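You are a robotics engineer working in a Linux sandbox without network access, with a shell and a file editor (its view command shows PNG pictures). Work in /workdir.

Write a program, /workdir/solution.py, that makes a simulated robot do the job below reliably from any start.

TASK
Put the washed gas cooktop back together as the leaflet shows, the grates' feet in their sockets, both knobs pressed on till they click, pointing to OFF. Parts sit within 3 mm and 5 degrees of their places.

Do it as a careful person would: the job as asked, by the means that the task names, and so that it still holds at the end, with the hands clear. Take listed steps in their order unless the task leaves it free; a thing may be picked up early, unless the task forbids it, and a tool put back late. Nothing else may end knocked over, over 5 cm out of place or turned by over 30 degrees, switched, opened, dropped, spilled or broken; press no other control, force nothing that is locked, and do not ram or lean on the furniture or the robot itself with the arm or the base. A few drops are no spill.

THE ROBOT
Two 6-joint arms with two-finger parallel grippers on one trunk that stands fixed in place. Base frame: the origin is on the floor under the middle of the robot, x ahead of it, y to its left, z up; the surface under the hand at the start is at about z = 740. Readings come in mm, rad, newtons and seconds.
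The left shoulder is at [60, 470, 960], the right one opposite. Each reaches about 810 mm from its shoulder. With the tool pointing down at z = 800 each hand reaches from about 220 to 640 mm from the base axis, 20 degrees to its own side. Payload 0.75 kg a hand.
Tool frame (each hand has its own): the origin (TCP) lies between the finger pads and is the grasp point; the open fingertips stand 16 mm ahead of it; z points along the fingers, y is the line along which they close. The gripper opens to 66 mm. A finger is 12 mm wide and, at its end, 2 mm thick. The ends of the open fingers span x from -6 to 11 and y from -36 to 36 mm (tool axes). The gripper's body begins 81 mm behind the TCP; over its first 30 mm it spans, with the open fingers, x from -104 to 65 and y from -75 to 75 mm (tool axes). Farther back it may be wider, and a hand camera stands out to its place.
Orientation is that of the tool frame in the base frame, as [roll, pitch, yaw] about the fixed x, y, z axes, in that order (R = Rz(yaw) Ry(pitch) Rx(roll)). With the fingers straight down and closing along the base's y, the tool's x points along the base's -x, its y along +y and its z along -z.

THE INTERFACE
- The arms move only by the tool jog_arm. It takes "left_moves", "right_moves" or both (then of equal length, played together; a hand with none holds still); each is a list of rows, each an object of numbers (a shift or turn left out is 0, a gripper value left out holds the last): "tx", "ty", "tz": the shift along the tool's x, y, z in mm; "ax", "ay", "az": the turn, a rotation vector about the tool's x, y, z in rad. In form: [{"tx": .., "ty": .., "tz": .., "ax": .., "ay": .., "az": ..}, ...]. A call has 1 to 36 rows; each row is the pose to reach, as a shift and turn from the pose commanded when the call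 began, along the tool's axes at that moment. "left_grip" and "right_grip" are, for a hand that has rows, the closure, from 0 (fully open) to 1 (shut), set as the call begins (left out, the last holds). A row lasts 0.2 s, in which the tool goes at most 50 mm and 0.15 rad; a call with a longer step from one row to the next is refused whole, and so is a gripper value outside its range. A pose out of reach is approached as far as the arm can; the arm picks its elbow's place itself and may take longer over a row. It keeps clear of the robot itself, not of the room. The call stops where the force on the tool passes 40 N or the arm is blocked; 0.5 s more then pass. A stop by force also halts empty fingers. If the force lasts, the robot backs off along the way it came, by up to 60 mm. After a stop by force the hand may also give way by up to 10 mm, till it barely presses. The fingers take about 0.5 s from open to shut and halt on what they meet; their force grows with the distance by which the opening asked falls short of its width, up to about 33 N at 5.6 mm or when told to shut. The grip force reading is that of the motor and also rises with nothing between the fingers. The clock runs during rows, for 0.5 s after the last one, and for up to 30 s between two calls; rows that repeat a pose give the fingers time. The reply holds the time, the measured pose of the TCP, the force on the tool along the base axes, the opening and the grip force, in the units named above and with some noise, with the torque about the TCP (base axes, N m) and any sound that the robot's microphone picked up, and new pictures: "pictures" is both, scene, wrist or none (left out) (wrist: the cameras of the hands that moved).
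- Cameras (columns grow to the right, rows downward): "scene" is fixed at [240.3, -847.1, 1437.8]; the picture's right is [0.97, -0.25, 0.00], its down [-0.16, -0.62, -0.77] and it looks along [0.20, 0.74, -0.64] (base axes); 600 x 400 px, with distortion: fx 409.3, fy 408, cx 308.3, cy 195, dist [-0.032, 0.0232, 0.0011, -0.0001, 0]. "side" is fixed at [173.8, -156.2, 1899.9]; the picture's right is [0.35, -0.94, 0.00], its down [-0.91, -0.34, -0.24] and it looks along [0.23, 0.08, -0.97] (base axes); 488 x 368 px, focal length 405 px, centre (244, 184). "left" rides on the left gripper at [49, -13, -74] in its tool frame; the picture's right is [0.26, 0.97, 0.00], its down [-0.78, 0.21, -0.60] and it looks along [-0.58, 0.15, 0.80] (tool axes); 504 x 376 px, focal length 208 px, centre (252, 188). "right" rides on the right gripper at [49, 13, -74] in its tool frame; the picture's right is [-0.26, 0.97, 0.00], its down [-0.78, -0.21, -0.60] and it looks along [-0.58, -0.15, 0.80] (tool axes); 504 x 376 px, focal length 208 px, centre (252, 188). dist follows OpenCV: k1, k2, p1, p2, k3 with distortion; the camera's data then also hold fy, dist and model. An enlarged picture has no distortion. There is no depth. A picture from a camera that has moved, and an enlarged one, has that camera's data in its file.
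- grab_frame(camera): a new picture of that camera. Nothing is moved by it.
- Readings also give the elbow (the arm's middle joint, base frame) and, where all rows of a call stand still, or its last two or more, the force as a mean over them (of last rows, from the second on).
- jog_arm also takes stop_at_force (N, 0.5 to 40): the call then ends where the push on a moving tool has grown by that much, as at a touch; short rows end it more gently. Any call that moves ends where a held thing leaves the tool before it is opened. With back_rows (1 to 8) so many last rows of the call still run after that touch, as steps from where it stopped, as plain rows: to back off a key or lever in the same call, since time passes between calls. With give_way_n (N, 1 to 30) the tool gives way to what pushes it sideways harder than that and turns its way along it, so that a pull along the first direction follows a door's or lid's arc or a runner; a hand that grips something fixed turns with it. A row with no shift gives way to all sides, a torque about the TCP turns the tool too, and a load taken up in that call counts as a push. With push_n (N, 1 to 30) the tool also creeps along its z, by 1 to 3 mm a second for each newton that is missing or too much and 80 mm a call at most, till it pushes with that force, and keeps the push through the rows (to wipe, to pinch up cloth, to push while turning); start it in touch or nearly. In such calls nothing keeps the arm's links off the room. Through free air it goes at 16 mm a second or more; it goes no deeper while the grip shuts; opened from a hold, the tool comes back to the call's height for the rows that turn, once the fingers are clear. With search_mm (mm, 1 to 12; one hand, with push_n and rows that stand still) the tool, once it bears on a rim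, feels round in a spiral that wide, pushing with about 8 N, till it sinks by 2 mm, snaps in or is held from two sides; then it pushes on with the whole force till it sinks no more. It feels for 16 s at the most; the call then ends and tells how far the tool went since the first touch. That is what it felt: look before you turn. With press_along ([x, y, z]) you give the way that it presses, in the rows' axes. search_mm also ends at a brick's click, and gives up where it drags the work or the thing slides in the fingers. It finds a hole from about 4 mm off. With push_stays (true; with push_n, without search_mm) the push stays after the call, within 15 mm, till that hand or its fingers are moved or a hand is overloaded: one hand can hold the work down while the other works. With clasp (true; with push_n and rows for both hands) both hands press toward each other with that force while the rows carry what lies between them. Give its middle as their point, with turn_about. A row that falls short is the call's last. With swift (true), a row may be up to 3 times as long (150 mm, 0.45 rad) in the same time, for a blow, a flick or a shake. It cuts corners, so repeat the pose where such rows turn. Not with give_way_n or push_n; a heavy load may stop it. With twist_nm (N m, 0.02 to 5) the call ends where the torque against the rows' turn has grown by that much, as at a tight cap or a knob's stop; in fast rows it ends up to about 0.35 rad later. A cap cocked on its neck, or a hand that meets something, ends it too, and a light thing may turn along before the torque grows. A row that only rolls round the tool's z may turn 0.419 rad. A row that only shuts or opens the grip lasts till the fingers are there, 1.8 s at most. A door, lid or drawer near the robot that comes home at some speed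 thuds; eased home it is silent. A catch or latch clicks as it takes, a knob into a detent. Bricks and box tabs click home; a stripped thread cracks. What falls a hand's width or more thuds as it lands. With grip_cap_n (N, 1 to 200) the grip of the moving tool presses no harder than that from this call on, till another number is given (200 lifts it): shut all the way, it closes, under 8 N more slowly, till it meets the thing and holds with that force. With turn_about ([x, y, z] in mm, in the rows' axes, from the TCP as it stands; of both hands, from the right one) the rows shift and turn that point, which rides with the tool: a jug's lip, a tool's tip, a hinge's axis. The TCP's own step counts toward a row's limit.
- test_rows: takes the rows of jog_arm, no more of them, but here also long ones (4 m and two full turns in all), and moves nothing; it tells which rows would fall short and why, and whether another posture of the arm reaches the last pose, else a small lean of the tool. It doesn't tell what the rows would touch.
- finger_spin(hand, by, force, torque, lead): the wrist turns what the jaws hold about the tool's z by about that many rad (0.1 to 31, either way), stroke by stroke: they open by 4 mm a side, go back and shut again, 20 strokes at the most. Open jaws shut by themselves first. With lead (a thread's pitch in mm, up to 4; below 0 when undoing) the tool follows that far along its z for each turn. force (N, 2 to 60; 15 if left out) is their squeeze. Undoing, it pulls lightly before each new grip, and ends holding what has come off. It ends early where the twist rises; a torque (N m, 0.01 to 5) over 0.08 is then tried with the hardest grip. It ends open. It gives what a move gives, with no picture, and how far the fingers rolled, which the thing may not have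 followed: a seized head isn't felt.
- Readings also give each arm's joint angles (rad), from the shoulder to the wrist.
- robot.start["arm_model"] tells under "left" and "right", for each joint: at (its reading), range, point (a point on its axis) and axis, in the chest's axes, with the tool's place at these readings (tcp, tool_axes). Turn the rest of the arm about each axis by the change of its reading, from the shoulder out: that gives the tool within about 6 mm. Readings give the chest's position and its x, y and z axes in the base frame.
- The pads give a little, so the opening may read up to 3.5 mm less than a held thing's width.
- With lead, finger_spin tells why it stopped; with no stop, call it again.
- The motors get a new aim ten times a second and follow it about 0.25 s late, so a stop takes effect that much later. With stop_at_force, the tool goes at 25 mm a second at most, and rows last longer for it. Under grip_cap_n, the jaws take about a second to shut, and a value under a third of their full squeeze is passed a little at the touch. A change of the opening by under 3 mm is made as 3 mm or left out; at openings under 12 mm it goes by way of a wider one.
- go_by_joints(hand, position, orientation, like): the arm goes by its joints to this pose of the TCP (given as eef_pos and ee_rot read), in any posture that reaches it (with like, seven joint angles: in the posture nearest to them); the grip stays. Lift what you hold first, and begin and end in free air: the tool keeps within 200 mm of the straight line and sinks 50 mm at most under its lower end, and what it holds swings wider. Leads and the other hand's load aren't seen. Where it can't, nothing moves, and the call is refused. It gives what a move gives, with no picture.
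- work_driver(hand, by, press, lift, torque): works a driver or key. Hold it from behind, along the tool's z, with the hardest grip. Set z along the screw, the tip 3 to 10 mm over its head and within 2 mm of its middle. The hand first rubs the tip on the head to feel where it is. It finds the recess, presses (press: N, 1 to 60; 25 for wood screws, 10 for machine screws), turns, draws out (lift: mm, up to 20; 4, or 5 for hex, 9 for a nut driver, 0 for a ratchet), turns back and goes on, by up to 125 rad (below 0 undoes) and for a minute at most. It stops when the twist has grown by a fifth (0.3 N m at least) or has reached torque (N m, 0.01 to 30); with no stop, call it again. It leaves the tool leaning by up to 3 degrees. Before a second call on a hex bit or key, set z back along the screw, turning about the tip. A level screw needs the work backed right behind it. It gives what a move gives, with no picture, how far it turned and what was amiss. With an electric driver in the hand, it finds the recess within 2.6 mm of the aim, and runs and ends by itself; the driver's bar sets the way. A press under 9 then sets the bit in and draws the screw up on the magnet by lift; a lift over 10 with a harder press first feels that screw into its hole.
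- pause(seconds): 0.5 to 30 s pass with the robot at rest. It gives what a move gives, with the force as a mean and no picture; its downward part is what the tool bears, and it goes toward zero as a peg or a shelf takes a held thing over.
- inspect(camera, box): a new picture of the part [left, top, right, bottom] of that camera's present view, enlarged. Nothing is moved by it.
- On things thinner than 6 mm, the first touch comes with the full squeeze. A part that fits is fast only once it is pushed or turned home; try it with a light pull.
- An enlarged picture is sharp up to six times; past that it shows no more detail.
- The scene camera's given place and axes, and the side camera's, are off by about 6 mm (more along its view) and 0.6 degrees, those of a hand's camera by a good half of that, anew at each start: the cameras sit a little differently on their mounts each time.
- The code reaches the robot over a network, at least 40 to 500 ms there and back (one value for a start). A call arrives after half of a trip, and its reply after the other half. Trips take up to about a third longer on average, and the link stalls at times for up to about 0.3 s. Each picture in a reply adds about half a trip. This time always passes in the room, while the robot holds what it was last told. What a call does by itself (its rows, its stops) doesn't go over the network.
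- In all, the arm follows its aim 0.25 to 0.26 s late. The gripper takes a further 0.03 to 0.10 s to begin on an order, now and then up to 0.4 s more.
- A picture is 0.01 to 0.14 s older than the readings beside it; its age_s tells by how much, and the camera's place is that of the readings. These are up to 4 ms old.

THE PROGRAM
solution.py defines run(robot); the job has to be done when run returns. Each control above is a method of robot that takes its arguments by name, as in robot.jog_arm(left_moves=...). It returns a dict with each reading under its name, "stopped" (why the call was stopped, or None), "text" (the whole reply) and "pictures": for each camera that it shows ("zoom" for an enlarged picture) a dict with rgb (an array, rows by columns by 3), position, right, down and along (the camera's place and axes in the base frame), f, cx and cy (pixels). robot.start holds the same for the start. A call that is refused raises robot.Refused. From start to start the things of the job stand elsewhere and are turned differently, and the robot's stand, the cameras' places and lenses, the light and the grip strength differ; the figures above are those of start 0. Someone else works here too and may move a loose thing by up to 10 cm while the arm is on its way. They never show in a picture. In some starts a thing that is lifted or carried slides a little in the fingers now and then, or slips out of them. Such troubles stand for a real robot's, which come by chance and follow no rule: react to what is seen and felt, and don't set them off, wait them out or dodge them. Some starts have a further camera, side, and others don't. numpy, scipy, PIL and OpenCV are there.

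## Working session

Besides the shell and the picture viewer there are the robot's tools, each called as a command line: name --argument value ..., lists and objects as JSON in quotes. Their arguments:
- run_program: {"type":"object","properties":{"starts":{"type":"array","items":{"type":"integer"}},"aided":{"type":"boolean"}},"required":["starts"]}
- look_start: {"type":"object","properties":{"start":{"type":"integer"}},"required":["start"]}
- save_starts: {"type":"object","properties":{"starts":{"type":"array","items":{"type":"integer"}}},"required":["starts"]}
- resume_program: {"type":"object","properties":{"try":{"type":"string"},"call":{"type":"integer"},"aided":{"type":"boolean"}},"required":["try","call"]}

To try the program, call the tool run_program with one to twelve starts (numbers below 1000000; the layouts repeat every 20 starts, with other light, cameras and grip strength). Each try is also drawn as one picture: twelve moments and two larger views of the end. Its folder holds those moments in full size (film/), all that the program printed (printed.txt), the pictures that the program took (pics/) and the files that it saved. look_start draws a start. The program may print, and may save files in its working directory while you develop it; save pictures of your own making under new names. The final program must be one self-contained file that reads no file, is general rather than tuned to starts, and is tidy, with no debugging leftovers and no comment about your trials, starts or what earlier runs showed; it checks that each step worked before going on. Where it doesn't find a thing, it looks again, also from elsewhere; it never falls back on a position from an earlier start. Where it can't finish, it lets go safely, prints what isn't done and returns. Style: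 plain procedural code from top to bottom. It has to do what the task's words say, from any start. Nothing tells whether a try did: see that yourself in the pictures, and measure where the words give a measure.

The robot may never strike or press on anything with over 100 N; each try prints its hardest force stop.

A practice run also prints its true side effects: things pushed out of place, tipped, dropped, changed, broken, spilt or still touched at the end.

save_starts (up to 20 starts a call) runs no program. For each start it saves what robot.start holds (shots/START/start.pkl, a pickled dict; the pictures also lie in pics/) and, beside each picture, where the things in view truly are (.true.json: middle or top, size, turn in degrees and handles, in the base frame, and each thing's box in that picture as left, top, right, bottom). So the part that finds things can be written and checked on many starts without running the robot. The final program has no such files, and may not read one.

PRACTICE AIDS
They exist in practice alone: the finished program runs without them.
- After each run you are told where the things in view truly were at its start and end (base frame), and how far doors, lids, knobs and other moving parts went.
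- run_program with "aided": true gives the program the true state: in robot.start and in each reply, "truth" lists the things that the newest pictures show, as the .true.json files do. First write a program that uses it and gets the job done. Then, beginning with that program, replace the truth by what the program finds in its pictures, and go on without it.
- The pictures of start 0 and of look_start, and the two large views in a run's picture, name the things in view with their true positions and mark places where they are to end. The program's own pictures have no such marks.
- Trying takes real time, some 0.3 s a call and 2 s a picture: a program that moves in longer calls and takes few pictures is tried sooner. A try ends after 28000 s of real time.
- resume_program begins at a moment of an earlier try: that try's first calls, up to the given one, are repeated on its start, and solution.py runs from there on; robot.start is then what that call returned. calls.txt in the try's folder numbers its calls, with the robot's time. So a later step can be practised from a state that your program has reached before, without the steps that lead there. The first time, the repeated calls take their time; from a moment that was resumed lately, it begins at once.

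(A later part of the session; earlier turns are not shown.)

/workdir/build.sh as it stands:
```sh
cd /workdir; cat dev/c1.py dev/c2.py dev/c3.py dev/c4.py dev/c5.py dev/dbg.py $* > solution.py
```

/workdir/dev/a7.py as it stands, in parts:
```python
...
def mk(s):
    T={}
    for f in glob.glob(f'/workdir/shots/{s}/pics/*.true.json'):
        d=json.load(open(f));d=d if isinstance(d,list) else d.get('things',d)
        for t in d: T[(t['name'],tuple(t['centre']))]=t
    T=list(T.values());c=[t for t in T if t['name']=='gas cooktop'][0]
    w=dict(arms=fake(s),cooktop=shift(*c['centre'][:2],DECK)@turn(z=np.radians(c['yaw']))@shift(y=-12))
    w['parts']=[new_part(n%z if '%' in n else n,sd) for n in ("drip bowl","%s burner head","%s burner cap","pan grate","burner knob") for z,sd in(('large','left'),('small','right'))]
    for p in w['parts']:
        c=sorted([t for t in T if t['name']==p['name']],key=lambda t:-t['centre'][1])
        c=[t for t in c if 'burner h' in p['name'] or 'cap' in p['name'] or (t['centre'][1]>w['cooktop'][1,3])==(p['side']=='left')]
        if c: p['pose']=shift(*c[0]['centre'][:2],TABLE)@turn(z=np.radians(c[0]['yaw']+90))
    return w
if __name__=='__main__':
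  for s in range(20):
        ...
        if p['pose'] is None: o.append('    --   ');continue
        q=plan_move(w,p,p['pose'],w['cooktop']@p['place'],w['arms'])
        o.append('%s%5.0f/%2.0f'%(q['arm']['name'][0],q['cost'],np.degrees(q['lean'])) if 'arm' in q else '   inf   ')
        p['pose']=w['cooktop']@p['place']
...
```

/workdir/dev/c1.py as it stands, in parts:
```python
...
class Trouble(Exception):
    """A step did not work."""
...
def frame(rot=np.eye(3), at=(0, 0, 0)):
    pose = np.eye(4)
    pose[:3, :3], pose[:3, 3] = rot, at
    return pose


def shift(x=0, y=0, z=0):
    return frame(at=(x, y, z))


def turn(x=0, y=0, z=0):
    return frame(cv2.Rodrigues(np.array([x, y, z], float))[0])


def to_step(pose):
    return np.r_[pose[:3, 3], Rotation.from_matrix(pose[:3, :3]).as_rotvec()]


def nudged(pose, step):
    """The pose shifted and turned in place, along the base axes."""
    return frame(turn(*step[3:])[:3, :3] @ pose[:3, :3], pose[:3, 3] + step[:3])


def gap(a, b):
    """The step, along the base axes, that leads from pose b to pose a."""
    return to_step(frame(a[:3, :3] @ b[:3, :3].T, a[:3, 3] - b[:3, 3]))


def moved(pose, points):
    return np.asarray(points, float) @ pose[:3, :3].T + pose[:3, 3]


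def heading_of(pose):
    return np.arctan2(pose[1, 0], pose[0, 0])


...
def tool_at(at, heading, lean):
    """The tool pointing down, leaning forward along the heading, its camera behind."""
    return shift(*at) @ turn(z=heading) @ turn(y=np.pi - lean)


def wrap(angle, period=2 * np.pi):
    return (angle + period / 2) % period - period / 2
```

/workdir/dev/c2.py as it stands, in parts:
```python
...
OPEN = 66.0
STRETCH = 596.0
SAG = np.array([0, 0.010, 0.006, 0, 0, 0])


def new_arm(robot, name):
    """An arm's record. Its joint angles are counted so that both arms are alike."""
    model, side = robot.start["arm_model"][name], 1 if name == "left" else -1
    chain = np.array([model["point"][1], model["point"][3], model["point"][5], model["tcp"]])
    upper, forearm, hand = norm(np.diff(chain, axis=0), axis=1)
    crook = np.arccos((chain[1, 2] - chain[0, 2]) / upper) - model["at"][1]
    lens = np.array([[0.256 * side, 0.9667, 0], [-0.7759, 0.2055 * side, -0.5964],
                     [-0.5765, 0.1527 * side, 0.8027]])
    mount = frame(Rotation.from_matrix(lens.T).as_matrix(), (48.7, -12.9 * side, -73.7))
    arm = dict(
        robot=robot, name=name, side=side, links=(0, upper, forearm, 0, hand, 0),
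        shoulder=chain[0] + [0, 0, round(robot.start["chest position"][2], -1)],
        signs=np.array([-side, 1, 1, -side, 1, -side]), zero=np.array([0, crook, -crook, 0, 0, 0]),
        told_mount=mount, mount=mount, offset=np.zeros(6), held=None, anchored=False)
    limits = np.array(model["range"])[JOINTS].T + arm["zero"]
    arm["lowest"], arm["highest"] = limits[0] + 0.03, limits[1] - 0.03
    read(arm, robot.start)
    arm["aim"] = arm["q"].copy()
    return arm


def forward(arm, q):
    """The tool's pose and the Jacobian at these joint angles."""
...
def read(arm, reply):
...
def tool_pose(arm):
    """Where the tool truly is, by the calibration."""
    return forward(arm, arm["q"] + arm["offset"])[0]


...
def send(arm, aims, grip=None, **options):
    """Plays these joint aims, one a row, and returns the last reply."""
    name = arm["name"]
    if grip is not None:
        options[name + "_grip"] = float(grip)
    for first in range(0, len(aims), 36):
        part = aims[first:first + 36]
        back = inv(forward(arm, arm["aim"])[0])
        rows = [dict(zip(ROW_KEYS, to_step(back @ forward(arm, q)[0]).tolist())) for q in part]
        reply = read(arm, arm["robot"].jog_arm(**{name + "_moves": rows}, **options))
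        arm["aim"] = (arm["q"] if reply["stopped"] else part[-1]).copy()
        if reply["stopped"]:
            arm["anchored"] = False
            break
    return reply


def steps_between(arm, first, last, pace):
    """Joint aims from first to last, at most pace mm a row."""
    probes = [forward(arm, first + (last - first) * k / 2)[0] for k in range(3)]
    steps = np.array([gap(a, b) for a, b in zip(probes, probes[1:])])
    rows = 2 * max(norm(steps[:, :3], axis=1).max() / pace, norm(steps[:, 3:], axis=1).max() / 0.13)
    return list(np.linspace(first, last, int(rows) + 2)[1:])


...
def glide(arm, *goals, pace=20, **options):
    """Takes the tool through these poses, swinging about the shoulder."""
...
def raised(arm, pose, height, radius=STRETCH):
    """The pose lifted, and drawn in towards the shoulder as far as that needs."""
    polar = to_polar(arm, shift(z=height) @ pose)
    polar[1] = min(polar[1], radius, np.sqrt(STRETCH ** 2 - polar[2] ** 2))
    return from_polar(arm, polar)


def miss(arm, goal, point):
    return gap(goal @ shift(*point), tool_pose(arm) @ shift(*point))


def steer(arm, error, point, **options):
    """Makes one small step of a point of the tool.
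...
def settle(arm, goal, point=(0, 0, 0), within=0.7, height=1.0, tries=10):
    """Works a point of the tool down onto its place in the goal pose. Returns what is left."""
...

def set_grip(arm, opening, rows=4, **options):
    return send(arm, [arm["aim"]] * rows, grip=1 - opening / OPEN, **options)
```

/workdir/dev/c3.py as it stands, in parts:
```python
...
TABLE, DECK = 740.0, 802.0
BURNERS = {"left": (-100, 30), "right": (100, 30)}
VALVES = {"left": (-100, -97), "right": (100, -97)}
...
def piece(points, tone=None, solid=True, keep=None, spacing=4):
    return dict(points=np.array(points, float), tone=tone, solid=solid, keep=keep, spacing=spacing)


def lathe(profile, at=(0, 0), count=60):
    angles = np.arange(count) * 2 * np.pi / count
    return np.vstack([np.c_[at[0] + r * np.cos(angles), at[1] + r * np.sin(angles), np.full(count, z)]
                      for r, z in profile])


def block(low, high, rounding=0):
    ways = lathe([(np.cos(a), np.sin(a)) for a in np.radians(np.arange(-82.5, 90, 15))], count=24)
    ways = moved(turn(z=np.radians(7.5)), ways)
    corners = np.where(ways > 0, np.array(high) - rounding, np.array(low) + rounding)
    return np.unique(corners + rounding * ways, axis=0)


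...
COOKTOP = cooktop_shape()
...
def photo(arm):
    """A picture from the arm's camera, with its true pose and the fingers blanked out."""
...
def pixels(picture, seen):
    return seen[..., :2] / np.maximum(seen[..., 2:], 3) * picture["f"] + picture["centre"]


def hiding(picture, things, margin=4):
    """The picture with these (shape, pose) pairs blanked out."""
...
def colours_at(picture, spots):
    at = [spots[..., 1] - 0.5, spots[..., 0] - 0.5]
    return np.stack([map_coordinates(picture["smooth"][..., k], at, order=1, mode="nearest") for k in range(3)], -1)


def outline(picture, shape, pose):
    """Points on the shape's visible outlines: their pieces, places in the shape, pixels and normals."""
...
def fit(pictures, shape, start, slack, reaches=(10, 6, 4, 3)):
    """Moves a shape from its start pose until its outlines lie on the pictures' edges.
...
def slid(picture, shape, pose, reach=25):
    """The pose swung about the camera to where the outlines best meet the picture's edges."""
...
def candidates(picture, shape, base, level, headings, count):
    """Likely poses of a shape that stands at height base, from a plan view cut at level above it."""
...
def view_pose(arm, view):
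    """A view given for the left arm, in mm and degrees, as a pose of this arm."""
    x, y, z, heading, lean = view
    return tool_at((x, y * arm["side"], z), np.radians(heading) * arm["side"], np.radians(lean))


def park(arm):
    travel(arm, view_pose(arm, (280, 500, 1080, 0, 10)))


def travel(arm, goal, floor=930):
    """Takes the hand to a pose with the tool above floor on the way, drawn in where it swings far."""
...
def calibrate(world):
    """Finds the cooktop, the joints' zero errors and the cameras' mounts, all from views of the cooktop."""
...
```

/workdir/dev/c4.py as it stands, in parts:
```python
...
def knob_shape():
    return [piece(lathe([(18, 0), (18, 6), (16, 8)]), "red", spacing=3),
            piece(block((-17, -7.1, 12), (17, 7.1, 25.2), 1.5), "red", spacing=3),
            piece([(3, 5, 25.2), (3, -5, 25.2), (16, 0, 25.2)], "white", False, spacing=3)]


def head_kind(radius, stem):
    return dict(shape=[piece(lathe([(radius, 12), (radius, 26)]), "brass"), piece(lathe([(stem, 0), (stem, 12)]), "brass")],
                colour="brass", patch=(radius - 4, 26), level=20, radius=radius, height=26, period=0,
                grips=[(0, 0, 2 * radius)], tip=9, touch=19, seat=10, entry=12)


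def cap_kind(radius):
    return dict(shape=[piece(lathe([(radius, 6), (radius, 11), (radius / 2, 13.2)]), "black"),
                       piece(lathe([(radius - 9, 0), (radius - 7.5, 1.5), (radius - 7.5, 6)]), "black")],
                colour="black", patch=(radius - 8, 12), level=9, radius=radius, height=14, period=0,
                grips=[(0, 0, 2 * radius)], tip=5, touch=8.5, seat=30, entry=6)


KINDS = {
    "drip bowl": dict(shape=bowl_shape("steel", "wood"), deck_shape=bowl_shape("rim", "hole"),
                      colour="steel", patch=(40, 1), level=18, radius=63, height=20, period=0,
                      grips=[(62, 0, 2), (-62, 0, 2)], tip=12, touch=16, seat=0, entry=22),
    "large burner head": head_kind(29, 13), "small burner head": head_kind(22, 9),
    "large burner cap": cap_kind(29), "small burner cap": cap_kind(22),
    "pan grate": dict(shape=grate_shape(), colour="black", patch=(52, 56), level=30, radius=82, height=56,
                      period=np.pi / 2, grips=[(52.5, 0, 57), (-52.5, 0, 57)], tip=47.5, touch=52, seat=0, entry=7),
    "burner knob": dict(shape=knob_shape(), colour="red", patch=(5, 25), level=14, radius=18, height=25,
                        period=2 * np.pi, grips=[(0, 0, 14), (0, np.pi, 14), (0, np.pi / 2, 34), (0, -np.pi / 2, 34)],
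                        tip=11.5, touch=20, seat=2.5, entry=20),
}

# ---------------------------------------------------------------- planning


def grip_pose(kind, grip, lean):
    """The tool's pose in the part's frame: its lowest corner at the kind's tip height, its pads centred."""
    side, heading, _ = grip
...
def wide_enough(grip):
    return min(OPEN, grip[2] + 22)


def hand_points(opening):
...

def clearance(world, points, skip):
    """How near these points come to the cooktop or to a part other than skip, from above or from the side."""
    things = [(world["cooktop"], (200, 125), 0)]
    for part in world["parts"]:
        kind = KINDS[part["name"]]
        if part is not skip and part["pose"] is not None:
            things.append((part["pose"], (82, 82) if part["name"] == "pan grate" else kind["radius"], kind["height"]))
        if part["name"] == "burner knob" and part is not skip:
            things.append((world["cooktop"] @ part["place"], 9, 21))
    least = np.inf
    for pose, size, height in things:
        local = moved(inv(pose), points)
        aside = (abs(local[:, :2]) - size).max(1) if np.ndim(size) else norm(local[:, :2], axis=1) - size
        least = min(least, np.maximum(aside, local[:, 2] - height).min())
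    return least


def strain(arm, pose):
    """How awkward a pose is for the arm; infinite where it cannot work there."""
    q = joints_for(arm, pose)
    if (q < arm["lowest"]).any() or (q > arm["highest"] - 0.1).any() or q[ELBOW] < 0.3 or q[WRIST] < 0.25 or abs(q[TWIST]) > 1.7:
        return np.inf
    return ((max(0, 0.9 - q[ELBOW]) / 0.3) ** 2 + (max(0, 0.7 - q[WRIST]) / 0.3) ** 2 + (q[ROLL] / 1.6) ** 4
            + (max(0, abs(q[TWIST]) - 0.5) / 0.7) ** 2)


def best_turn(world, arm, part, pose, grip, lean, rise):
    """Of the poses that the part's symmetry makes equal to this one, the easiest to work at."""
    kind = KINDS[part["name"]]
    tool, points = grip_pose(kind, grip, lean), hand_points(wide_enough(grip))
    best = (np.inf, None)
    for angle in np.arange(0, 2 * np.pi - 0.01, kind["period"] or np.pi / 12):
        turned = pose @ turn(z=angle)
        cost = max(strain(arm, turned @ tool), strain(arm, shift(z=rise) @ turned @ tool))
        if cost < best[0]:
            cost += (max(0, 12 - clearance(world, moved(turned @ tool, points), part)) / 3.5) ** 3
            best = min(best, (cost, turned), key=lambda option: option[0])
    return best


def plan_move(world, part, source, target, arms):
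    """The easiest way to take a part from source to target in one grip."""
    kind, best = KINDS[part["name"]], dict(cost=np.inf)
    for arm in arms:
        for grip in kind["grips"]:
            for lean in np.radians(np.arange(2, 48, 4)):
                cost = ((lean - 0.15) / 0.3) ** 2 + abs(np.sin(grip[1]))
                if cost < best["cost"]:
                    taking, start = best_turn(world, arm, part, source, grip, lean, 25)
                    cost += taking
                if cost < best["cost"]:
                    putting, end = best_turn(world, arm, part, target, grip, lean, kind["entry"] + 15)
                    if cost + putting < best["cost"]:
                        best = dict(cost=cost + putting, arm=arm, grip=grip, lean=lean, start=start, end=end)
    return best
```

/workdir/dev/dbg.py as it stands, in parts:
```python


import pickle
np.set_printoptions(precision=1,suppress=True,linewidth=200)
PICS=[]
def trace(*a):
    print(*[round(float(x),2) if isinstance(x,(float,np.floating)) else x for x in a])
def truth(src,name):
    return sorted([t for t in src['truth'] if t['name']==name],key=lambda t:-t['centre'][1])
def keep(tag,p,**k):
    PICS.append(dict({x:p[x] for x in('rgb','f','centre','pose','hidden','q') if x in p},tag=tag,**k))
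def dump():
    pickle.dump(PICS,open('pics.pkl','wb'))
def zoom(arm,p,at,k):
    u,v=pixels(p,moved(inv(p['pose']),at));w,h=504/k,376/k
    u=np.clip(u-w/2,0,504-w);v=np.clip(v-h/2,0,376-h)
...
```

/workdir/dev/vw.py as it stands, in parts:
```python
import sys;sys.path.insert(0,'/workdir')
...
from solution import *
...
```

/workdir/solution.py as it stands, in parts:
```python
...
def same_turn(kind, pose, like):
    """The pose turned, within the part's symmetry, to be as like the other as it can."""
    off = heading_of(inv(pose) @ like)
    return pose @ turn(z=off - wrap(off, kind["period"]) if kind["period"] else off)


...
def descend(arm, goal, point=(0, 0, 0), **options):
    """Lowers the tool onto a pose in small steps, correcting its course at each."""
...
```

```bash
cd /workdir && python3 - <<'E'
s=open('dev/c4.py').read()
s=s.replace('piece([(3, 5, 25.2), (3, -5, 25.2), (16, 0, 25.2)]','piece([(2.1, 4.4, 25.2), (2.1, -4.4, 25.2), (16.8, 0, 25.2)]')
s=s.replace('tip=11.5, touch=20','tip=12.5, touch=20').replace('tip=47.5','tip=48.5').replace('tip=5, touch=8.5','tip=4.5, touch=8.5')
s=s.replace('grip[2] + 22','grip[2] + 17')
a=s.index('def clearance');b=s.index('def strain')
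s=s[:a]+'''def obstacles(world, part, pose):
    """The pose, half sides or radius, and height of all that stands round a part at this pose."""
    things = [(world["cooktop"], (200, 125), 0)]
    for other in world["parts"]:
        kind = KINDS[other["name"]]
        if other is not part and other["pose"] is not None:
            things.append((other["pose"], (81, 81) if other["name"] == "pan grate" else kind["radius"], kind["height"]))
        if other["name"] == "burner knob":
            things.append((world["cooktop"] @ other["place"], 9, 21))
    return things[:1] + [thing for thing in things[1:] if norm(thing[0][:2, 3] - pose[:2, 3]) > 15]


def clearance(things, points):
    """How near the points come to these things, from above or from the side."""
    least = np.inf
    for pose, size, height in things:
        local = moved(inv(pose), points)
        aside = (abs(local[:, :2]) - size).max(1) if np.ndim(size) else norm(local[:, :2], axis=1) - size
        least = min(least, np.maximum(aside, local[:, 2] - height).min())
    return least


'''+s[b:]
s=s.replace('''    tool, points = grip_pose(kind, grip, lean), hand_points(wide_enough(grip))
''','''    tool, points, things = grip_pose(kind, grip, lean), hand_points(wide_enough(grip)), obstacles(world, part, pose)
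''').replace('clearance(world, moved(turned @ tool, points), part)','clearance(things, moved(turned @ tool, points))')
a=s.index('def plan_move')
s=s[:a]+'''def plan_move(world, part, source, target, arms, limit=150):
    """The easiest way to take a part from source to target in one grip; it has no arm if there is none."""
    kind, best = KINDS[part["name"]], dict(cost=limit, arm=None)
    for lean in np.radians(np.arange(2, 48, 4)):
        for arm in arms:
            for grip in kind["grips"]:
                cost = ((lean - 0.15) / 0.3) ** 2 + 4 * abs(np.sin(grip[1]))
                if cost < best["cost"]:
                    taking, start = best_turn(world, arm, part, source, grip, lean, 25)
                    cost += taking
                if cost < best["cost"]:
                    putting, end = best_turn(world, arm, part, target, grip, lean, kind["entry"] + 15)
                    if cost + putting < best["cost"]:
                        best = dict(cost=cost + putting, arm=arm, grip=grip, lean=lean, start=start, end=end)
    return best


def free_spots(world, part):
    """Poses in which the part can stand for a while: on the deck's front strip, or among the parts on the table."""
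    kind, cooktop = KINDS[part["name"]], world["cooktop"]
    radius = kind["radius"] * (1.4 if part["name"] == "pan grate" else 1)
    spots = [cooktop @ shift(u, -88) for u in (-160, -35, 0, 35, 160) if radius < 30]
    for u in range(-680, 681, 40):
        for v in range(-280, 121, 40):
            spot = cooktop @ shift(u, v, TABLE - DECK)
            if cv2.pointPolygonTest(world["table"], tuple(spot[:2, 3]), True) > 0.7 * radius:
                spots.append(spot)
    footprint = lathe([(radius, 1), (radius / 2, 1)], count=24)
    return [spot for spot in spots if spot[2, 3] > TABLE + 1 and all(
        norm(other["pose"][:2, 3] - spot[:2, 3]) > 60 for other in world["parts"]
        if other is not part and other["pose"] is not None)
        or clearance(obstacles(world, part, shift()), moved(spot, footprint)) > 20]


def plan_route(world, part):
    """The next move of a part: to its place, or to a spot where it gets another grip or the other hand."""
    kind, arms, source = KINDS[part["name"]], world["arms"], part["pose"]
    target = world["cooktop"] @ part["place"]
    best = dict(plan_move(world, part, source, target, arms), final=True)
    if best["cost"] > RELAY_COST:
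        def stretch(spot):
            ends = [min(arms, key=lambda arm: norm(arm["shoulder"] - pose[:3, 3])) for pose in (source, target)]
            return max(norm(arm["shoulder"] - spot[:3, 3]) for arm in ends) + 0.2 * norm(spot[:3, 3] - source[:3, 3])

        for spot in sorted(free_spots(world, part), key=stretch)[:5]:
            for angle in np.arange(0, kind["period"] - 0.01, kind["period"] / 6) if kind["period"] else [0]:
                halt = spot @ turn(z=angle)
                second = plan_move(world, part, halt, target, arms, best["cost"] - RELAY_COST)
                first = plan_move(world, part, source, halt, arms, best["cost"] - RELAY_COST - second["cost"])
                if first["arm"] and second["arm"]:
                    best = dict(first, cost=first["cost"] + second["cost"] + RELAY_COST, final=False)
    if not best["arm"]:
        raise Trouble("no hand can take the %s to its place" % part["name"])
    return best
'''
s=s.replace('''# ---------------------------------------------------------------- planning

''','''# ---------------------------------------------------------------- planning

RELAY_COST = 8

''')
open('dev/c4.py','w').write(s)

s=open('dev/c2.py').read()
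s=s.replace('''        arm["aim"] = (arm["q"] if reply["stopped"] else part[-1]).copy()
        if reply["stopped"]:
            arm["anchored"] = False
            break
    return reply''','''        arm["aim"] = (arm["q"] if reply["stopped"] else part[-1]).copy()
        arm["anchored"] = arm["anchored"] and not reply["stopped"]
        logged(arm, part[-1], reply)
        if arm["held"] and arm["opening"] < arm["empty"]:
            raise Trouble("the %s has slipped out of the fingers" % arm["held"]["name"])
        if reply["stopped"]:
            break
    return reply''')
s=s.replace('''def set_grip(''','''def descend(arm, goal, point=(0, 0, 0), step=10):
    """Lowers the tool towards a pose, correcting its course at each step, until it is there or borne up."""
    lag, error = 0, miss(arm, goal, point)
    while error[2] < -step / 3 and lag < 11:
        down, before = min(-error[2], step), error[2]
        steer(arm, np.r_[0.7 * error[:2], -down, 0.7 * error[3:]], point)
        error = miss(arm, goal, point)
        lag = max(0, lag + down - (error[2] - before))
    return lag < 11


def relax(arm):
    """Ends any push: aims the arm at where it is."""
    return send(arm, steps_between(arm, arm["aim"], arm["q"] - SAG, 12) + [arm["q"] - SAG])


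def set_grip(''')
s=s.replace('''SAG = np.array([0, 0.010, 0.006, 0, 0, 0])''','''SAG = np.array([0, 0.010, 0.006, 0, 0, 0])
STIFFNESS = np.array([43, 265, 227, 10.4, 37, 10.4]) * 1000''')
open('dev/c2.py','w').write(s)
s=open('dev/dbg.py').read()
s=s.replace('def dump():','''LOG=[]
def logged(arm,aim,reply):
    h=[l for l in reply['text'].split('\\n') if l.startswith('heard')]
    LOG.append(dict(hand=arm['name'],t=reply['time'],aim=aim,q=arm['q'],force=arm['force'],torque=reply[arm['name']+'_torque'],opening=arm['opening'],stopped=reply['stopped'],heard=h,held=arm['held'] and arm['held']['name']))
    if h or reply['stopped']: print('   !',round(reply['time']),h,reply['stopped'])
def dump():
    pickle.dump(LOG,open('log.pkl','wb'))''')
s=s.replace("tag=tag,**k))","tag=tag,t=LOG[-1]['t'] if LOG else 0,**k))")
open('dev/dbg.py','w').write(s)
E
cat > dev/c5.py <<'E'


# ---------------------------------------------------------------- finding

FIXED = (0.001,) * 6
STANDING = (25, 25, 4, 0.01, 0.01, 0.3)
SURVEY_VIEWS = ((240, 110, 1060, 0, 5), (260, 430, 1060, 0, 5), (500, 330, 1060, 0, 10), (430, 560, 1060, 10, 10))
OTHER_VIEWS = ((260, 640, 1040, 15, 5), (330, 250, 980, -60, 5), (200, 250, 1000, -45, 0), (540, 480, 1000, 0, 20),
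               (420, 80, 1020, -40, 15))


def on_deck(world, pose):
    local = moved(inv(world["cooktop"]), pose[:3, 3])
    return local[2] > -25


def shape_at(world, part, pose):
    kind = KINDS[part["name"]]
    return kind.get("deck_shape", kind["shape"]) if on_deck(world, pose) else kind["shape"]


def colour_of(picture, kind, pose):
    radius, height = kind["patch"]
    spots = pixels(picture, moved(inv(picture["pose"]) @ pose, lathe([(radius, height)], count=4)))
    spots = spots[(spots > 0).all(1) & (spots < picture["hidden"].shape[::-1]).all(1)]
    spots = spots[picture["hidden"][spots[:, 1].astype(int), spots[:, 0].astype(int)] == 0]
    if not len(spots):
        return None
    red, green, blue = np.median(colours_at(picture, spots), axis=0)
    trace("      rgb", red, green, blue)
    if red > 1.9 * blue + 12:
        return "red" if green < 0.5 * red else "brass"
    return "wood" if red > 1.2 * blue + 8 else "black" if red < 80 else "steel"


def sightings(world, picture, part):
    """The poses in which the picture shows parts of this kind, standing on the table or on the deck."""
    kind, found = KINDS[part["name"]], []
    grate, knob = part["name"] == "pan grate", part["name"] == "burner knob"
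    for base in (TABLE, DECK):
        shape = shape_at(world, part, shift(z=base))
        for rough in candidates(picture, shape[:1] if knob else shape, base, kind["level"],
                                np.radians(np.arange(0, 90, 4)) if grate else [0], 3):
            if (abs(moved(inv(world["cooktop"]), rough[:3, 3])[:2]) < (200, 125)).all() != (base == DECK):
                continue
            starts = [rough @ turn(z=angle) for angle in np.radians(np.arange(0, 360, 20))] if knob else [rough]
            starts = sorted((slid(picture, shape, start, 6) for start in starts),
                            key=lambda start: -fit([picture], shape, start, STANDING, (4,))[1])
            pose, score = max((fit([picture], shape, start, STANDING) for start in starts[:4]), key=lambda f: f[1])
            whole = dict(picture, hidden=np.zeros((2000, 2000), np.uint8), centre=np.array([1000, 1000]))
            shown = len(outline(picture, shape, pose)[0]) / max(1, len(outline(whole, shape, pose)[0]))
            if score > 0.6:
                trace("    seen", part["name"], base, score, shown, pose[:3, 3], np.degrees(heading_of(pose)))
            if (score > 0.8 and shown > (0.4 if kind["radius"] > 50 else 0.7) and abs(pose[2, 3] - base) < 10
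                    and colour_of(picture, kind, pose) in kind["colours"]):
                found.append(nudged(pose, np.zeros(6)))
    return found


def notice(world, picture):
    """Notes where the picture shows any of the parts that are missing."""
    picture = hiding(picture, [(KINDS[p["name"]]["shape"], p["pose"]) for p in world["parts"] if p["done"]], 2)
    for name in KINDS:
        twins = [part for part in world["parts"] if part["name"] == name]
        if any(part["pose"] is None for part in twins):
            for pose in sightings(world, picture, twins[0]):
                side = "left" if moved(inv(world["cooktop"]), pose[:3, 3])[0] < 0 else "right"
                missing = [part for part in twins if part["pose"] is None]
                if missing and all(norm(p["pose"][:2, 3] - pose[:2, 3]) > 35 for p in twins if p["pose"] is not None):
                    min(missing, key=lambda part: part["side"] != side)["pose"] = pose


def view_of(arm, point, swing):
    """A pose from which the camera sees the surroundings of a point well."""
    way = point[:2] - arm["shoulder"][:2]
    heading, lean = np.arctan2(way[1], way[0]) + swing, np.clip((norm(way) - 560) / 500, 0.05, 0.4)
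    at = point[:2] - (60 + 250 * lean) * np.array([np.cos(heading), np.sin(heading)])
    return raised(arm, tool_at((*at, TABLE), heading, lean), 230, 520)


def search(world, parts):
    """Looks about until these parts are found, first where they last were."""
    tours = []
    for point in (part["last"] for part in parts if "last" in part):
        arm = min(world["arms"], key=lambda arm: norm(arm["shoulder"] - point))
        tours.append((arm, [view_of(arm, point, swing) for swing in (0, 0.9, -0.9)]))
    tours += [(arm, [view_pose(arm, view) for view in views])
              for views in (SURVEY_VIEWS, OTHER_VIEWS) for arm in world["arms"]]
    for arm, poses in tours:
        for pose in poses:
            if all(part["pose"] is not None for part in parts):
                return
            work_with(world, arm)
            travel(arm, pose)
            picture = photo(arm)
            keep("survey", picture, hand=arm["name"])
            notice(world, picture)


def work_with(world, arm):
    """Gets the other arm out of the way."""
    if world["busy"] is not arm and world["busy"]:
        park(world["busy"])
    world["busy"] = arm


def survey(world):
    """Finds the parts, and the stretch of the table that they stand on."""
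    search(world, world["parts"])
    corners = [moved(world["cooktop"], block((-200, -125, 0), (200, 125, 0)))]
    corners += [moved(part["pose"], lathe([(KINDS[part["name"]]["radius"], 0)]))
                for part in world["parts"] if part["pose"] is not None]
    world["table"] = cv2.convexHull(np.float32(np.vstack(corners)[:, :2]))


# ---------------------------------------------------------------- handling


def same_turn(kind, pose, like):
    """The pose turned, within the part's symmetry, to be as like the other as it can."""
    off = heading_of(inv(pose) @ like)
    return pose @ turn(z=off - wrap(off, kind["period"]) if kind["period"] else off)


def measure_held(arm, picture, fresh=False):
    """Finds how the part lies between the fingers, where it may have slid."""
    kind, old = KINDS[arm["held"]["name"]], arm["in_hand"]
    shape, picture = kind.get("deck_shape", kind["shape"]), dict(picture, pose=arm["mount"])
    slack = (3, 3, 3, 0.05, 0.08, 0.05) if fresh else (3, 1, 3, 0.03, 0.15, 0.03)
    before = fit([picture], shape, old, FIXED, (3,))[1]
    pose, score = fit([picture], shape, old, slack, (8, 5, 3, 3))
    if score < 0.65:
        starts = [slid(picture, shape, shift(4, 0, 8) @ turn(y=angle) @ shift(-4, 0, -8) @ old)
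                  for angle in (0, -0.2, 0.2, -0.45, 0.45)]
        other, better = max((fit([picture], shape, start, slack) for start in starts), key=lambda f: f[1])
        if better > score + 0.15:
            pose, score = other, better
    if score > max(0.5, 0 if fresh else before + 0.12):
        arm["in_hand"] = same_turn(kind, pose, old)
    g = gap(arm["in_hand"], old)
    trace("    held", before, score, *((g[:3], np.degrees(g[3:])) if abs(g).max() > 1e-6 else ()), arm["opening"])
    keep("held", dict(picture, pose=tool_pose(arm) @ arm["mount"]), name=arm["held"]["name"], found=tool_pose(arm) @ arm["in_hand"], tool=tool_pose(arm))
    return max(before, score)


def take(world, part, plan):
    """Grips the part and lifts it, looking at it again and again on the way down."""
    arm, kind, pose = plan["arm"], KINDS[part["name"]], plan["start"]
    tool, shape = grip_pose(kind, plan["grip"], plan["lean"]), shape_at(world, part, pose)
    work_with(world, arm)
    set_grip(arm, wide_enough(plan["grip"]))
    travel(arm, raised(arm, pose @ tool, 80))
    for stage in ("far", "near", "level"):
        picture = photo(arm)
        seen, score = max((fit([picture], shape, start, STANDING) for start in (pose, slid(picture, shape, pose))),
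                          key=lambda f: f[1])
        seen = same_turn(kind, seen, pose)
        keep("look", picture, name=part["name"], found=seen)
        trace("    look", score, gap(seen, pose)[:3], np.degrees(gap(seen, pose)[3:]))
        if score < (0.4 if stage == "level" else 0.6) or norm(gap(seen, pose)[:2]) > (20 if stage == "far" else 7):
            part["last"], part["pose"] = pose[:3, 3], None
            raise Trouble("the %s is not where it was" % part["name"])
        pose = part["pose"] = seen if score > 0.6 else pose
        if stage == "far":
            glide(arm, shift(z=kind["height"] - kind["tip"] + 14) @ pose @ tool)
            continue
        if stage == "near":
            settle(arm, shift(z=kind["height"] - kind["tip"] + 6) @ pose @ tool, within=1.5, height=5)
            descend(arm, shift(z=2) @ pose @ tool)
        else:
            settle(arm, pose @ tool, within=1, height=1.2, tries=5)
    error = miss(arm, pose @ tool, (0, 0, 0))
    if norm(error[:3]) > 5:
        raise Trouble("the fingers do not get round the %s" % part["name"])
    set_grip(arm, 0, 6)
    trace("  grip", error[:3], arm["opening"])
    width = plan["grip"][2]
    if not max(0.8, width - 4) < arm["opening"] < width + 4:
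        raise Trouble("the fingers have not got the %s properly" % part["name"])
    arm.update(held=part, in_hand=inv(tool_pose(arm)) @ pose, empty=max(0.6, 0.6 * width - 1))
    measure_held(arm, photo(arm), True)
    glide(arm, shift(z=25) @ tool_pose(arm), raised(arm, tool_pose(arm), 60), pace=10)
    measure_held(arm, photo(arm), True)


def measure_cooktop(world, arm, picture):
    """Refines where the cooktop is for this arm, from its pictures since it came here and most from the last."""
    things = [(KINDS[part["name"]]["shape"], arm["cooktop"] @ inv(world["cooktop"]) @ part["pose"])
              for part in world["parts"] if part["pose"] is not None and part is not arm["held"]]
    if arm["held"]:
        things.append((KINDS[arm["held"]["name"]]["shape"], tool_pose(arm) @ arm["in_hand"]))
    picture = hiding(picture, things, 5)
    arm["views"] = arm["views"][-3:] + [picture]
    pose, score = fit(arm["views"], COOKTOP, world["cooktop"], (2.5, 2.5, 2.5, 0.008, 0.008, 0.008), (12, 8, 5, 3, 3))
    near, close_score = fit([picture], COOKTOP, pose, (0.6, 0.6, 0.6, 0.002, 0.002, 0.002), (4, 3))
    at = inv(pose) @ tool_pose(arm)
    trace("    top", score, close_score, len(outline(picture, COOKTOP, pose)[0]), gap(near @ at, arm["cooktop"] @ at)[:3], gap(near @ at, pose @ at)[:3])
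    keep("top", picture, found=near)
    if score > 0.45:
        arm["cooktop"] = near if close_score > 0.5 else pose
    return score


def goal_for(arm, place, height):
    """The tool's pose that holds the part this high over a place in the cooktop's frame."""
    return shift(z=height) @ arm["cooktop"] @ place @ inv(arm["in_hand"])


def look_at_work(world, arm, place):
    """Measures the held part and the cooktop. Returns how the part stands to its place."""
    picture = photo(arm)
    measure_held(arm, picture)
    measure_cooktop(world, arm, picture)
    off = to_step(inv(arm["cooktop"] @ place) @ tool_pose(arm) @ arm["in_hand"])
    trace("  at", off[:3], np.degrees(off[3:]), arm["force"])
    return off


def lower(world, arm, place, entry):
    """Lowers the held part onto a place; the last entry mm of the way go into a seat. Tells if it got there."""
    glide(arm, goal_for(arm, place, entry + 22))
    look_at_work(world, arm, place)
    descend(arm, goal_for(arm, place, entry + 6), arm["in_hand"][:3, 3])
    look_at_work(world, arm, place)
    settle(arm, goal_for(arm, place, entry + 2.5), arm["in_hand"][:3, 3], height=2)
    if descend(arm, goal_for(arm, place, max(0, entry - 6)), arm["in_hand"][:3, 3], 4):
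        descend(arm, goal_for(arm, place, -0.5), arm["in_hand"][:3, 3], 5)
    off = look_at_work(world, arm, place)
    return off[2] < max(4, entry / 3) and norm(off[:2]) < 4 and norm(off[3:5]) < 0.15


def press_on(world, arm, place):
    """Presses the held knob straight down, ever harder, until it clicks."""
    rest, (tool, jac) = arm["q"] - SAG, forward(arm, arm["q"] + arm["offset"])
    upward = jac[2] + np.cross(jac[3:].T, tool[:3, :3] @ arm["in_hand"][:3, 3])[:, 2]
    for force in range(10, 61, 5):
        aim = rest - force * upward / STIFFNESS
        reply = send(arm, steps_between(arm, arm["aim"], aim, 4) + [aim] * 3)
        trace("  press", force, arm["force"], miss(arm, goal_for(arm, place, 0), arm["in_hand"][:3, 3])[:3])
        if "snap" in reply["text"] or "click" in reply["text"] or reply["stopped"]:
            break
    return "snap" in reply["text"] or "click" in reply["text"]


def let_go(arm):
    """Opens the fingers a little and lifts them clear."""
    arm["held"] = None
    relax(arm)
    set_grip(arm, min(OPEN, arm["opening"] + 17))
    glide(arm, shift(z=30) @ tool_pose(arm), raised(arm, tool_pose(arm), 75), pace=10)


def put(world, part, plan):
    """Carries the held part to the plan's end and sets it down there."""
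    arm, kind = plan["arm"], KINDS[part["name"]]
    place, entry = inv(world["cooktop"]) @ plan["end"], kind["entry"] if plan["final"] else 0
    arm["cooktop"], arm["views"] = world["cooktop"], []
    travel(arm, raised(arm, goal_for(arm, place, 0), 90))
    look_at_work(world, arm, place)
    for _ in range(3):
        if lower(world, arm, place, entry) or not plan["final"]:
            break
        relax(arm)
        glide(arm, shift(z=entry + 35) @ tool_pose(arm), pace=10)
        look_at_work(world, arm, place)
    else:
        raise Trouble("the %s does not go into its seat" % part["name"])
    part["fast"] = plan["final"] and (part["name"] != "burner knob" or press_on(world, arm, place))
    part["pose"] = plan["end"]
    let_go(arm)


def is_seated(world, arm, part):
    """Looks whether the part sits in its place, and notes where it is."""
    kind, picture = KINDS[part["name"]], photo(arm)
    shape = kind.get("deck_shape", kind["shape"])
    measure_cooktop(world, arm, picture)
    place = arm["cooktop"] @ inv(world["cooktop"]) @ part["pose"]
    if part["name"] == "drip bowl":
        picture = hiding(picture, [([piece(lathe([(21, 0), (21, 22)]))], place)])
    seen, score = fit([picture], shape, place, (3, 3, 2, 0.02, 0.02, 0.05), (6, 4, 3))
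    off = to_step(inv(place) @ same_turn(kind, seen, place))
    keep("placed", picture, name=part["name"], found=seen)
    trace("  placed", score, off[:3], np.degrees(off[3:]))
    return score > 0.5 and norm(off[:3]) < 3 and norm(off[3:]) < 0.07


def recover(world):
    """After a mishap: sets down what is held, or notes that it is lost, and frees the hand."""
    arm = world["busy"]
    part = arm["held"]
    if part:
        part["last"], part["pose"] = (tool_pose(arm) @ arm["in_hand"])[:3, 3], None
    let_go(arm)


def install(world, part):
    """Gets one part into its place, beginning anew after each mishap."""
    for _ in range(8):
        try:
            search(world, [part])
            if part["pose"] is None:
                print("The %s is not to be seen." % part["name"])
                return
            plan = plan_route(world, part)
            trace(part["name"], part["side"], plan["arm"]["name"], plan["cost"], np.degrees(plan["lean"]), plan["grip"], plan["final"], "t", LOG[-1]["t"])
            take(world, part, plan)
            put(world, part, plan)
            if plan["final"] and is_seated(world, plan["arm"], part) and part["fast"]:
                part["done"] = True
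                return
        except Trouble as trouble:
            print("Trying again: %s." % trouble)
            recover(world)


def new_part(name, side):
    spots = VALVES if name == "burner knob" else BURNERS
    return dict(name=name, side=side, pose=None, done=False,
                place=shift(*spots[side], KINDS[name]["seat"]) @ turn(z=np.pi / 2))


def run(robot):
    world = dict(arms=[new_arm(robot, name) for name in ("left", "right")], busy=None)
    world["parts"] = [new_part(name % size if "%" in name else name, side)
                      for name in ("drip bowl", "%s burner head", "%s burner cap", "pan grate", "burner knob")
                      for size, side in (("large", "left"), ("small", "right"))]
    try:
        for arm in world["arms"]:
            park(arm)
        calibrate(world)
        keep("truth", {}, truth=robot.start.get("truth"), cooktop=world["cooktop"])
        survey(world)
        for part in world["parts"]:
            install(world, part)
            if not part["done"]:
                break
        park(world["busy"])
    finally:
        dump()
    print("\n" * 400)
    print("not done:", [(p["name"], p["side"]) for p in world["parts"] if not p["done"]])
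E
python3 - <<'E'
s=open('/workdir/dev/c4.py').read()
s=s.replace('colour="brass"','colours=["brass"]').replace('colour="black"','colours=["black"]').replace('colour="steel"','colours=["steel", "black"]').replace('colour="red", patch=(5, 25)','colours=["red"], patch=(11, 16)')
open('/workdir/dev/c4.py','w').write(s)
s=open('/workdir/dev/a7.py').read()
s=s.replace("    return w\n","    S.search=lambda *a:0;survey(w)\n    return w\n")
s=s.replace("q=plan_move(w,p,p['pose'],w['cooktop']@p['place'],w['arms'])","q=plan_route(w,p)").replace("(q['arm']['name'][0],","(q['arm']['name'][0] if q['final'] else q['arm']['name'][0].upper(),")
open('/workdir/dev/a7.py','w').write(s)
E
sh build.sh; python3 dev/a7.py
```

```text
 0 [500.  -2.] l    0/ 6 r    0/ 6 l    2/30 r    7/46 l    0/14 r    1/14 l    0/14 r    0/10 l    4/ 2 r    3/ 2 1Traceback (most recent call last):
  File "/workdir/dev/a7.py", line 22, in <module>
    q=plan_route(w,p)
  File "/workdir/solution.py", line 795, in plan_route
    raise Trouble("no hand can take the %s to its place" % part["name"])
solution.Trouble: no hand can take the pan grate to its place
```

```bash
cd /workdir && cat > dev/a8.py <<'E'
from a7 import *
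w=mk(1)
for p in w['parts']: print(p['name'],p['pose'][:2,3],round(np.degrees(heading_of(p['pose']))))
print(np.degrees(heading_of(w['cooktop'])))
for p in w['parts'][:7]: p['pose']=w['cooktop']@p['place']
p=w['parts'][7];T=w['cooktop']@p['place']
for a in w['arms']:
    for X in (p['pose'],T): q=plan_move(w,p,X,X,[a],1e4);print(a['name'],X[:2,3],q['cost'],np.degrees(q.get('lean',0)))
sp=free_spots(w,p);print(len(sp),[s[:2,3].round() for s in sp if s[1,3]<100])
E
python3 dev/a8.py
```

```text
drip bowl [350. 532.] -88
drip bowl [ 436. -180.] -5
large burner head [355. -41.] -98
small burner head [380. 396.] 125
large burner cap [349. 193.] -26
small burner cap [339.  95.] -179
pan grate [619. 475.] 99
pan grate [ 683. -177.] -168
burner knob [546. 650.] -108
burner knob [ 325. -327.] 45
-90.0
left [ 683. -177.] 10000.0 0.0
left [572.  49.] 2.1337064117339555 29.999999999999996
right [ 683. -177.] 2.9641658777394926 34.0
right [572.  49.] 10000.0 0.0
7 [array([ 422., -211.]), array([ 462., -211.]), array([ 502., -211.]), array([ 542., -211.])]
```

```bash
cd /workdir && python3 - <<'E'
s=open('dev/c4.py').read()
a=s.index('def free_spots')
s=s[:a]+'''def free_spots(world, part, arms, count):
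    """Poses, handy for these arms, in which the part can stand: on the deck's front strip or on the table."""
    kind, cooktop, found = KINDS[part["name"]], world["cooktop"], []
    spots = [cooktop @ shift(u, -95) for u in (-160, -35, 0, 35, 160) if kind["radius"] < 30]
    spots += [cooktop @ shift(u, v, TABLE - DECK) for u in range(-700, 701, 20) for v in range(-300, 121, 20)]
    spots.sort(key=lambda spot: max(max(450, norm(arm["shoulder"] - spot[:3, 3])) for arm in arms)
               + 0.2 * norm(spot[:3, 3] - part["pose"][:3, 3]))
    footprint = lathe([(kind["radius"], 16)], count=32)
    if part["name"] == "pan grate":
        footprint[:, :2] *= kind["radius"] / abs(footprint[:, :2]).max(1, keepdims=True)
    things = obstacles(world, part, shift())
    for spot in spots:
        for angle in np.arange(6) * kind["period"] / 6 if kind["period"] else [0]:
            points = moved(spot @ turn(z=angle), footprint)
            if clearance(things, points) < 15 or any(0 < norm(pose[:2, 3] - spot[:2, 3]) < 30 for pose in found):
                continue
            if all(cv2.pointPolygonTest(world["table"], tuple(point[:2]), False) > 0 for point in points):
                found.append(spot @ turn(z=angle))
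        if len(found) >= count:
            break
    return found


def plan_route(world, part):
    """The next move of a part: to its place, or to a spot where it gets another grip or the other hand."""
    arms, source, target = world["arms"], part["pose"], world["cooktop"] @ part["place"]
    best = dict(plan_move(world, part, source, target, arms), final=True)
    if best["cost"] > RELAY_COST:
        nearest = [min(arms, key=lambda arm: norm(arm["shoulder"] - pose[:3, 3])) for pose in (source, target)]
        for spot in free_spots(world, part, arms if nearest[0] is not nearest[1] or best["arm"] is None else nearest, 14):
            second = plan_move(world, part, spot, target, arms, best["cost"] - RELAY_COST)
            first = plan_move(world, part, source, spot, arms, best["cost"] - RELAY_COST - second["cost"])
            if first["arm"] and second["arm"]:
                best = dict(first, cost=first["cost"] + second["cost"] + RELAY_COST, final=False)
    if not best["arm"]:
        raise Trouble("no hand can take the %s to its place" % part["name"])
    return best
'''
s=s.replace("np.arange(2, 48, 4)","np.arange(2, 56, 4)")
open('dev/c4.py','w').write(s)
s=open('dev/a7.py').read()
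s=s.replace("        p['pose']=w['cooktop']@p['place']","        if not q['final']: o[-1]+=str(q['end'][:3,3].round().astype(int))\n        p['pose']=w['cooktop']@p['place']")
open('dev/a7.py','w').write(s)
E
sh build.sh; python3 dev/a7.py
```

```text
 0 [500.  -2.] l    0/ 6 r    0/ 6 l    2/30 r    7/46 l    0/14 r    1/14 l    0/14 r    0/10 l    4/ 2 r    3/ 2 1
 1 [542. 149.] l    0/ 2 r    8/42 l    0/14 l    7/26 l    0/ 6 l    4/26 l    0/10 r   10/50 l    4/ 2 R   10/ 2[322 -11 740] 3
 2 [529. -59.] l    3/22 r    0/ 2 l    8/46 r    2/26 l    3/26 r    0/10 l    2/26 r    0/10 l    6/ 2 r    0/ 2 1
 3 [551.  23.] l    1/10 r    1/18 l    5/42 L   11/ 6[371   6 740] l    1/22 r    2/26 l    1/22 r    1/26 l    4/ 2 r    1/ 2 2
 4 [521.  70.] l    0/ 2 r    3/18 l    1/22 L   11/ 2[321  54 740] l    1/10 r    3/26 l    0/10 r    2/26 l    0/ 6 r    2/ 2 2
 5 [ 574. -101.] l    8/38 r    1/ 6 r   12/42 r    0/18 l    8/42 r    1/14 l    9/38 r    1/14 L   15/14[334  39 740] r    0/ 6 5
 6 [535. 150.] l    0/ 6 r    8/38 R   10/14[440 -10 802] l    6/26 l    0/ 6 l    3/26 l    1/22 r    9/46 l    2/ 2 r    9/30 3
 7 [563. -50.] l    3/22 r    1/14 R   11/ 2[ 332 -139  740] r    2/26 l    3/30 r    2/22 l    3/22 r    1/22 l    3/10 r    2/ 2 2
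 8 [495.  16.] l    0/ 2 r    1/ 6 l    1/22 L    9/ 2[297 -34 740] l    0/10 r    2/14 l    0/10 r    0/18 l    1/ 2 r    6/ 2 2
 9 [557.  17.] l    1/10 r    2/18 R    9/ 6[ 361 -110  740] L   12/ 6[376  30 740] l    2/22 r    2/26 l    1/18 r    2/22 l    6/ 2 r    1/ 2 4
10 [535. -48.] l    2/18 r    0/ 6 R   11/ 2[ 339 -138  740] r    0/18 R   10/ 2[ 339 -138  740] r    1/14 l    4/38 r    0/10 l    5/ 2 R   14/18[ 431 -353  740] 4
11 [525.  -6.] l    2/14 r    0/ 6 l    8/46 r    6/42 l    2/22 r    0/14 l    1/22 r    0/10 l    2/ 2 r    4/ 2 1
12 [502.   1.] l    0/ 2 r    1/ 6 l    4/38 L   12/ 2[405  31 802] l    1/14 r    0/18 l    0/10 r    0/14 l    2/ 2 r    5/ 2 2
13 [520. -60.] l    2/14 r    0/ 6 R   10/ 2[337 -39 740] L    9/ 2[293  -4 740] l    2/22 r    1/14 l    1/18 r    0/10 l    3/ 2 r    8/ 2 3
14 [574.  24.] l    2/18 r    3/22 l    3/34 L   11/ 6[395  51 740] l    2/22 r    4/30 l    1/22 r    2/26 l    1/ 2 r    2/ 6 2
15 [512.  -5.] l    0/ 6 r    0/10 l    2/30 r    4/38 l    1/14 r    1/18 l    0/14 r    0/14 l    4/ 2 r    4/ 2 1
16 [511.   1.] l    1/ 6 r    0/ 6 l    2/30 r    2/30 l    1/18 r    1/14 l    0/14 r    0/10 l    5/ 2 r    3/ 2 1
17 [507.  37.] l    0/ 2 r    1/10 l    0/18 r    3/34 l    0/10 r    1/22 l    0/10 r    1/18 l    1/ 2 r    1/ 2 0
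18 [543.  35.] l    1/ 6 r    2/18 l    1/18 L   10/ 2[323  75 740] l    1/18 r    2/26 l    2/30 r    1/22 l    2/10 r    1/ 6 2
19 [589.  12.] l    2/22 r    3/26 l    3/34 L   13/14[408 -25 740] l    3/26 r    3/30 l    5/38 r    3/34 l    5/ 2 r    4/ 6 3
```

```bash
cd /workdir && python3 - <<'E'
s=open('dev/dbg.py').read()
s=s.replace("else x for x in a])","else x for x in a],file=open('trace.txt','a'))").replace("print('   !',round","trace('   !',round")
open('dev/dbg.py','w').write(s)
s=open('dev/c5.py').read()
s=s.replace('    print("\\n" * 400)\n','').replace('''            print("Trying again: %s." % trouble)
''','''            print("Trying again: %s." % trouble)
            trace("TROUBLE", trouble)
''')
open('dev/c5.py','w').write(s)
E
sh build.sh
```

```text
(no output)
```

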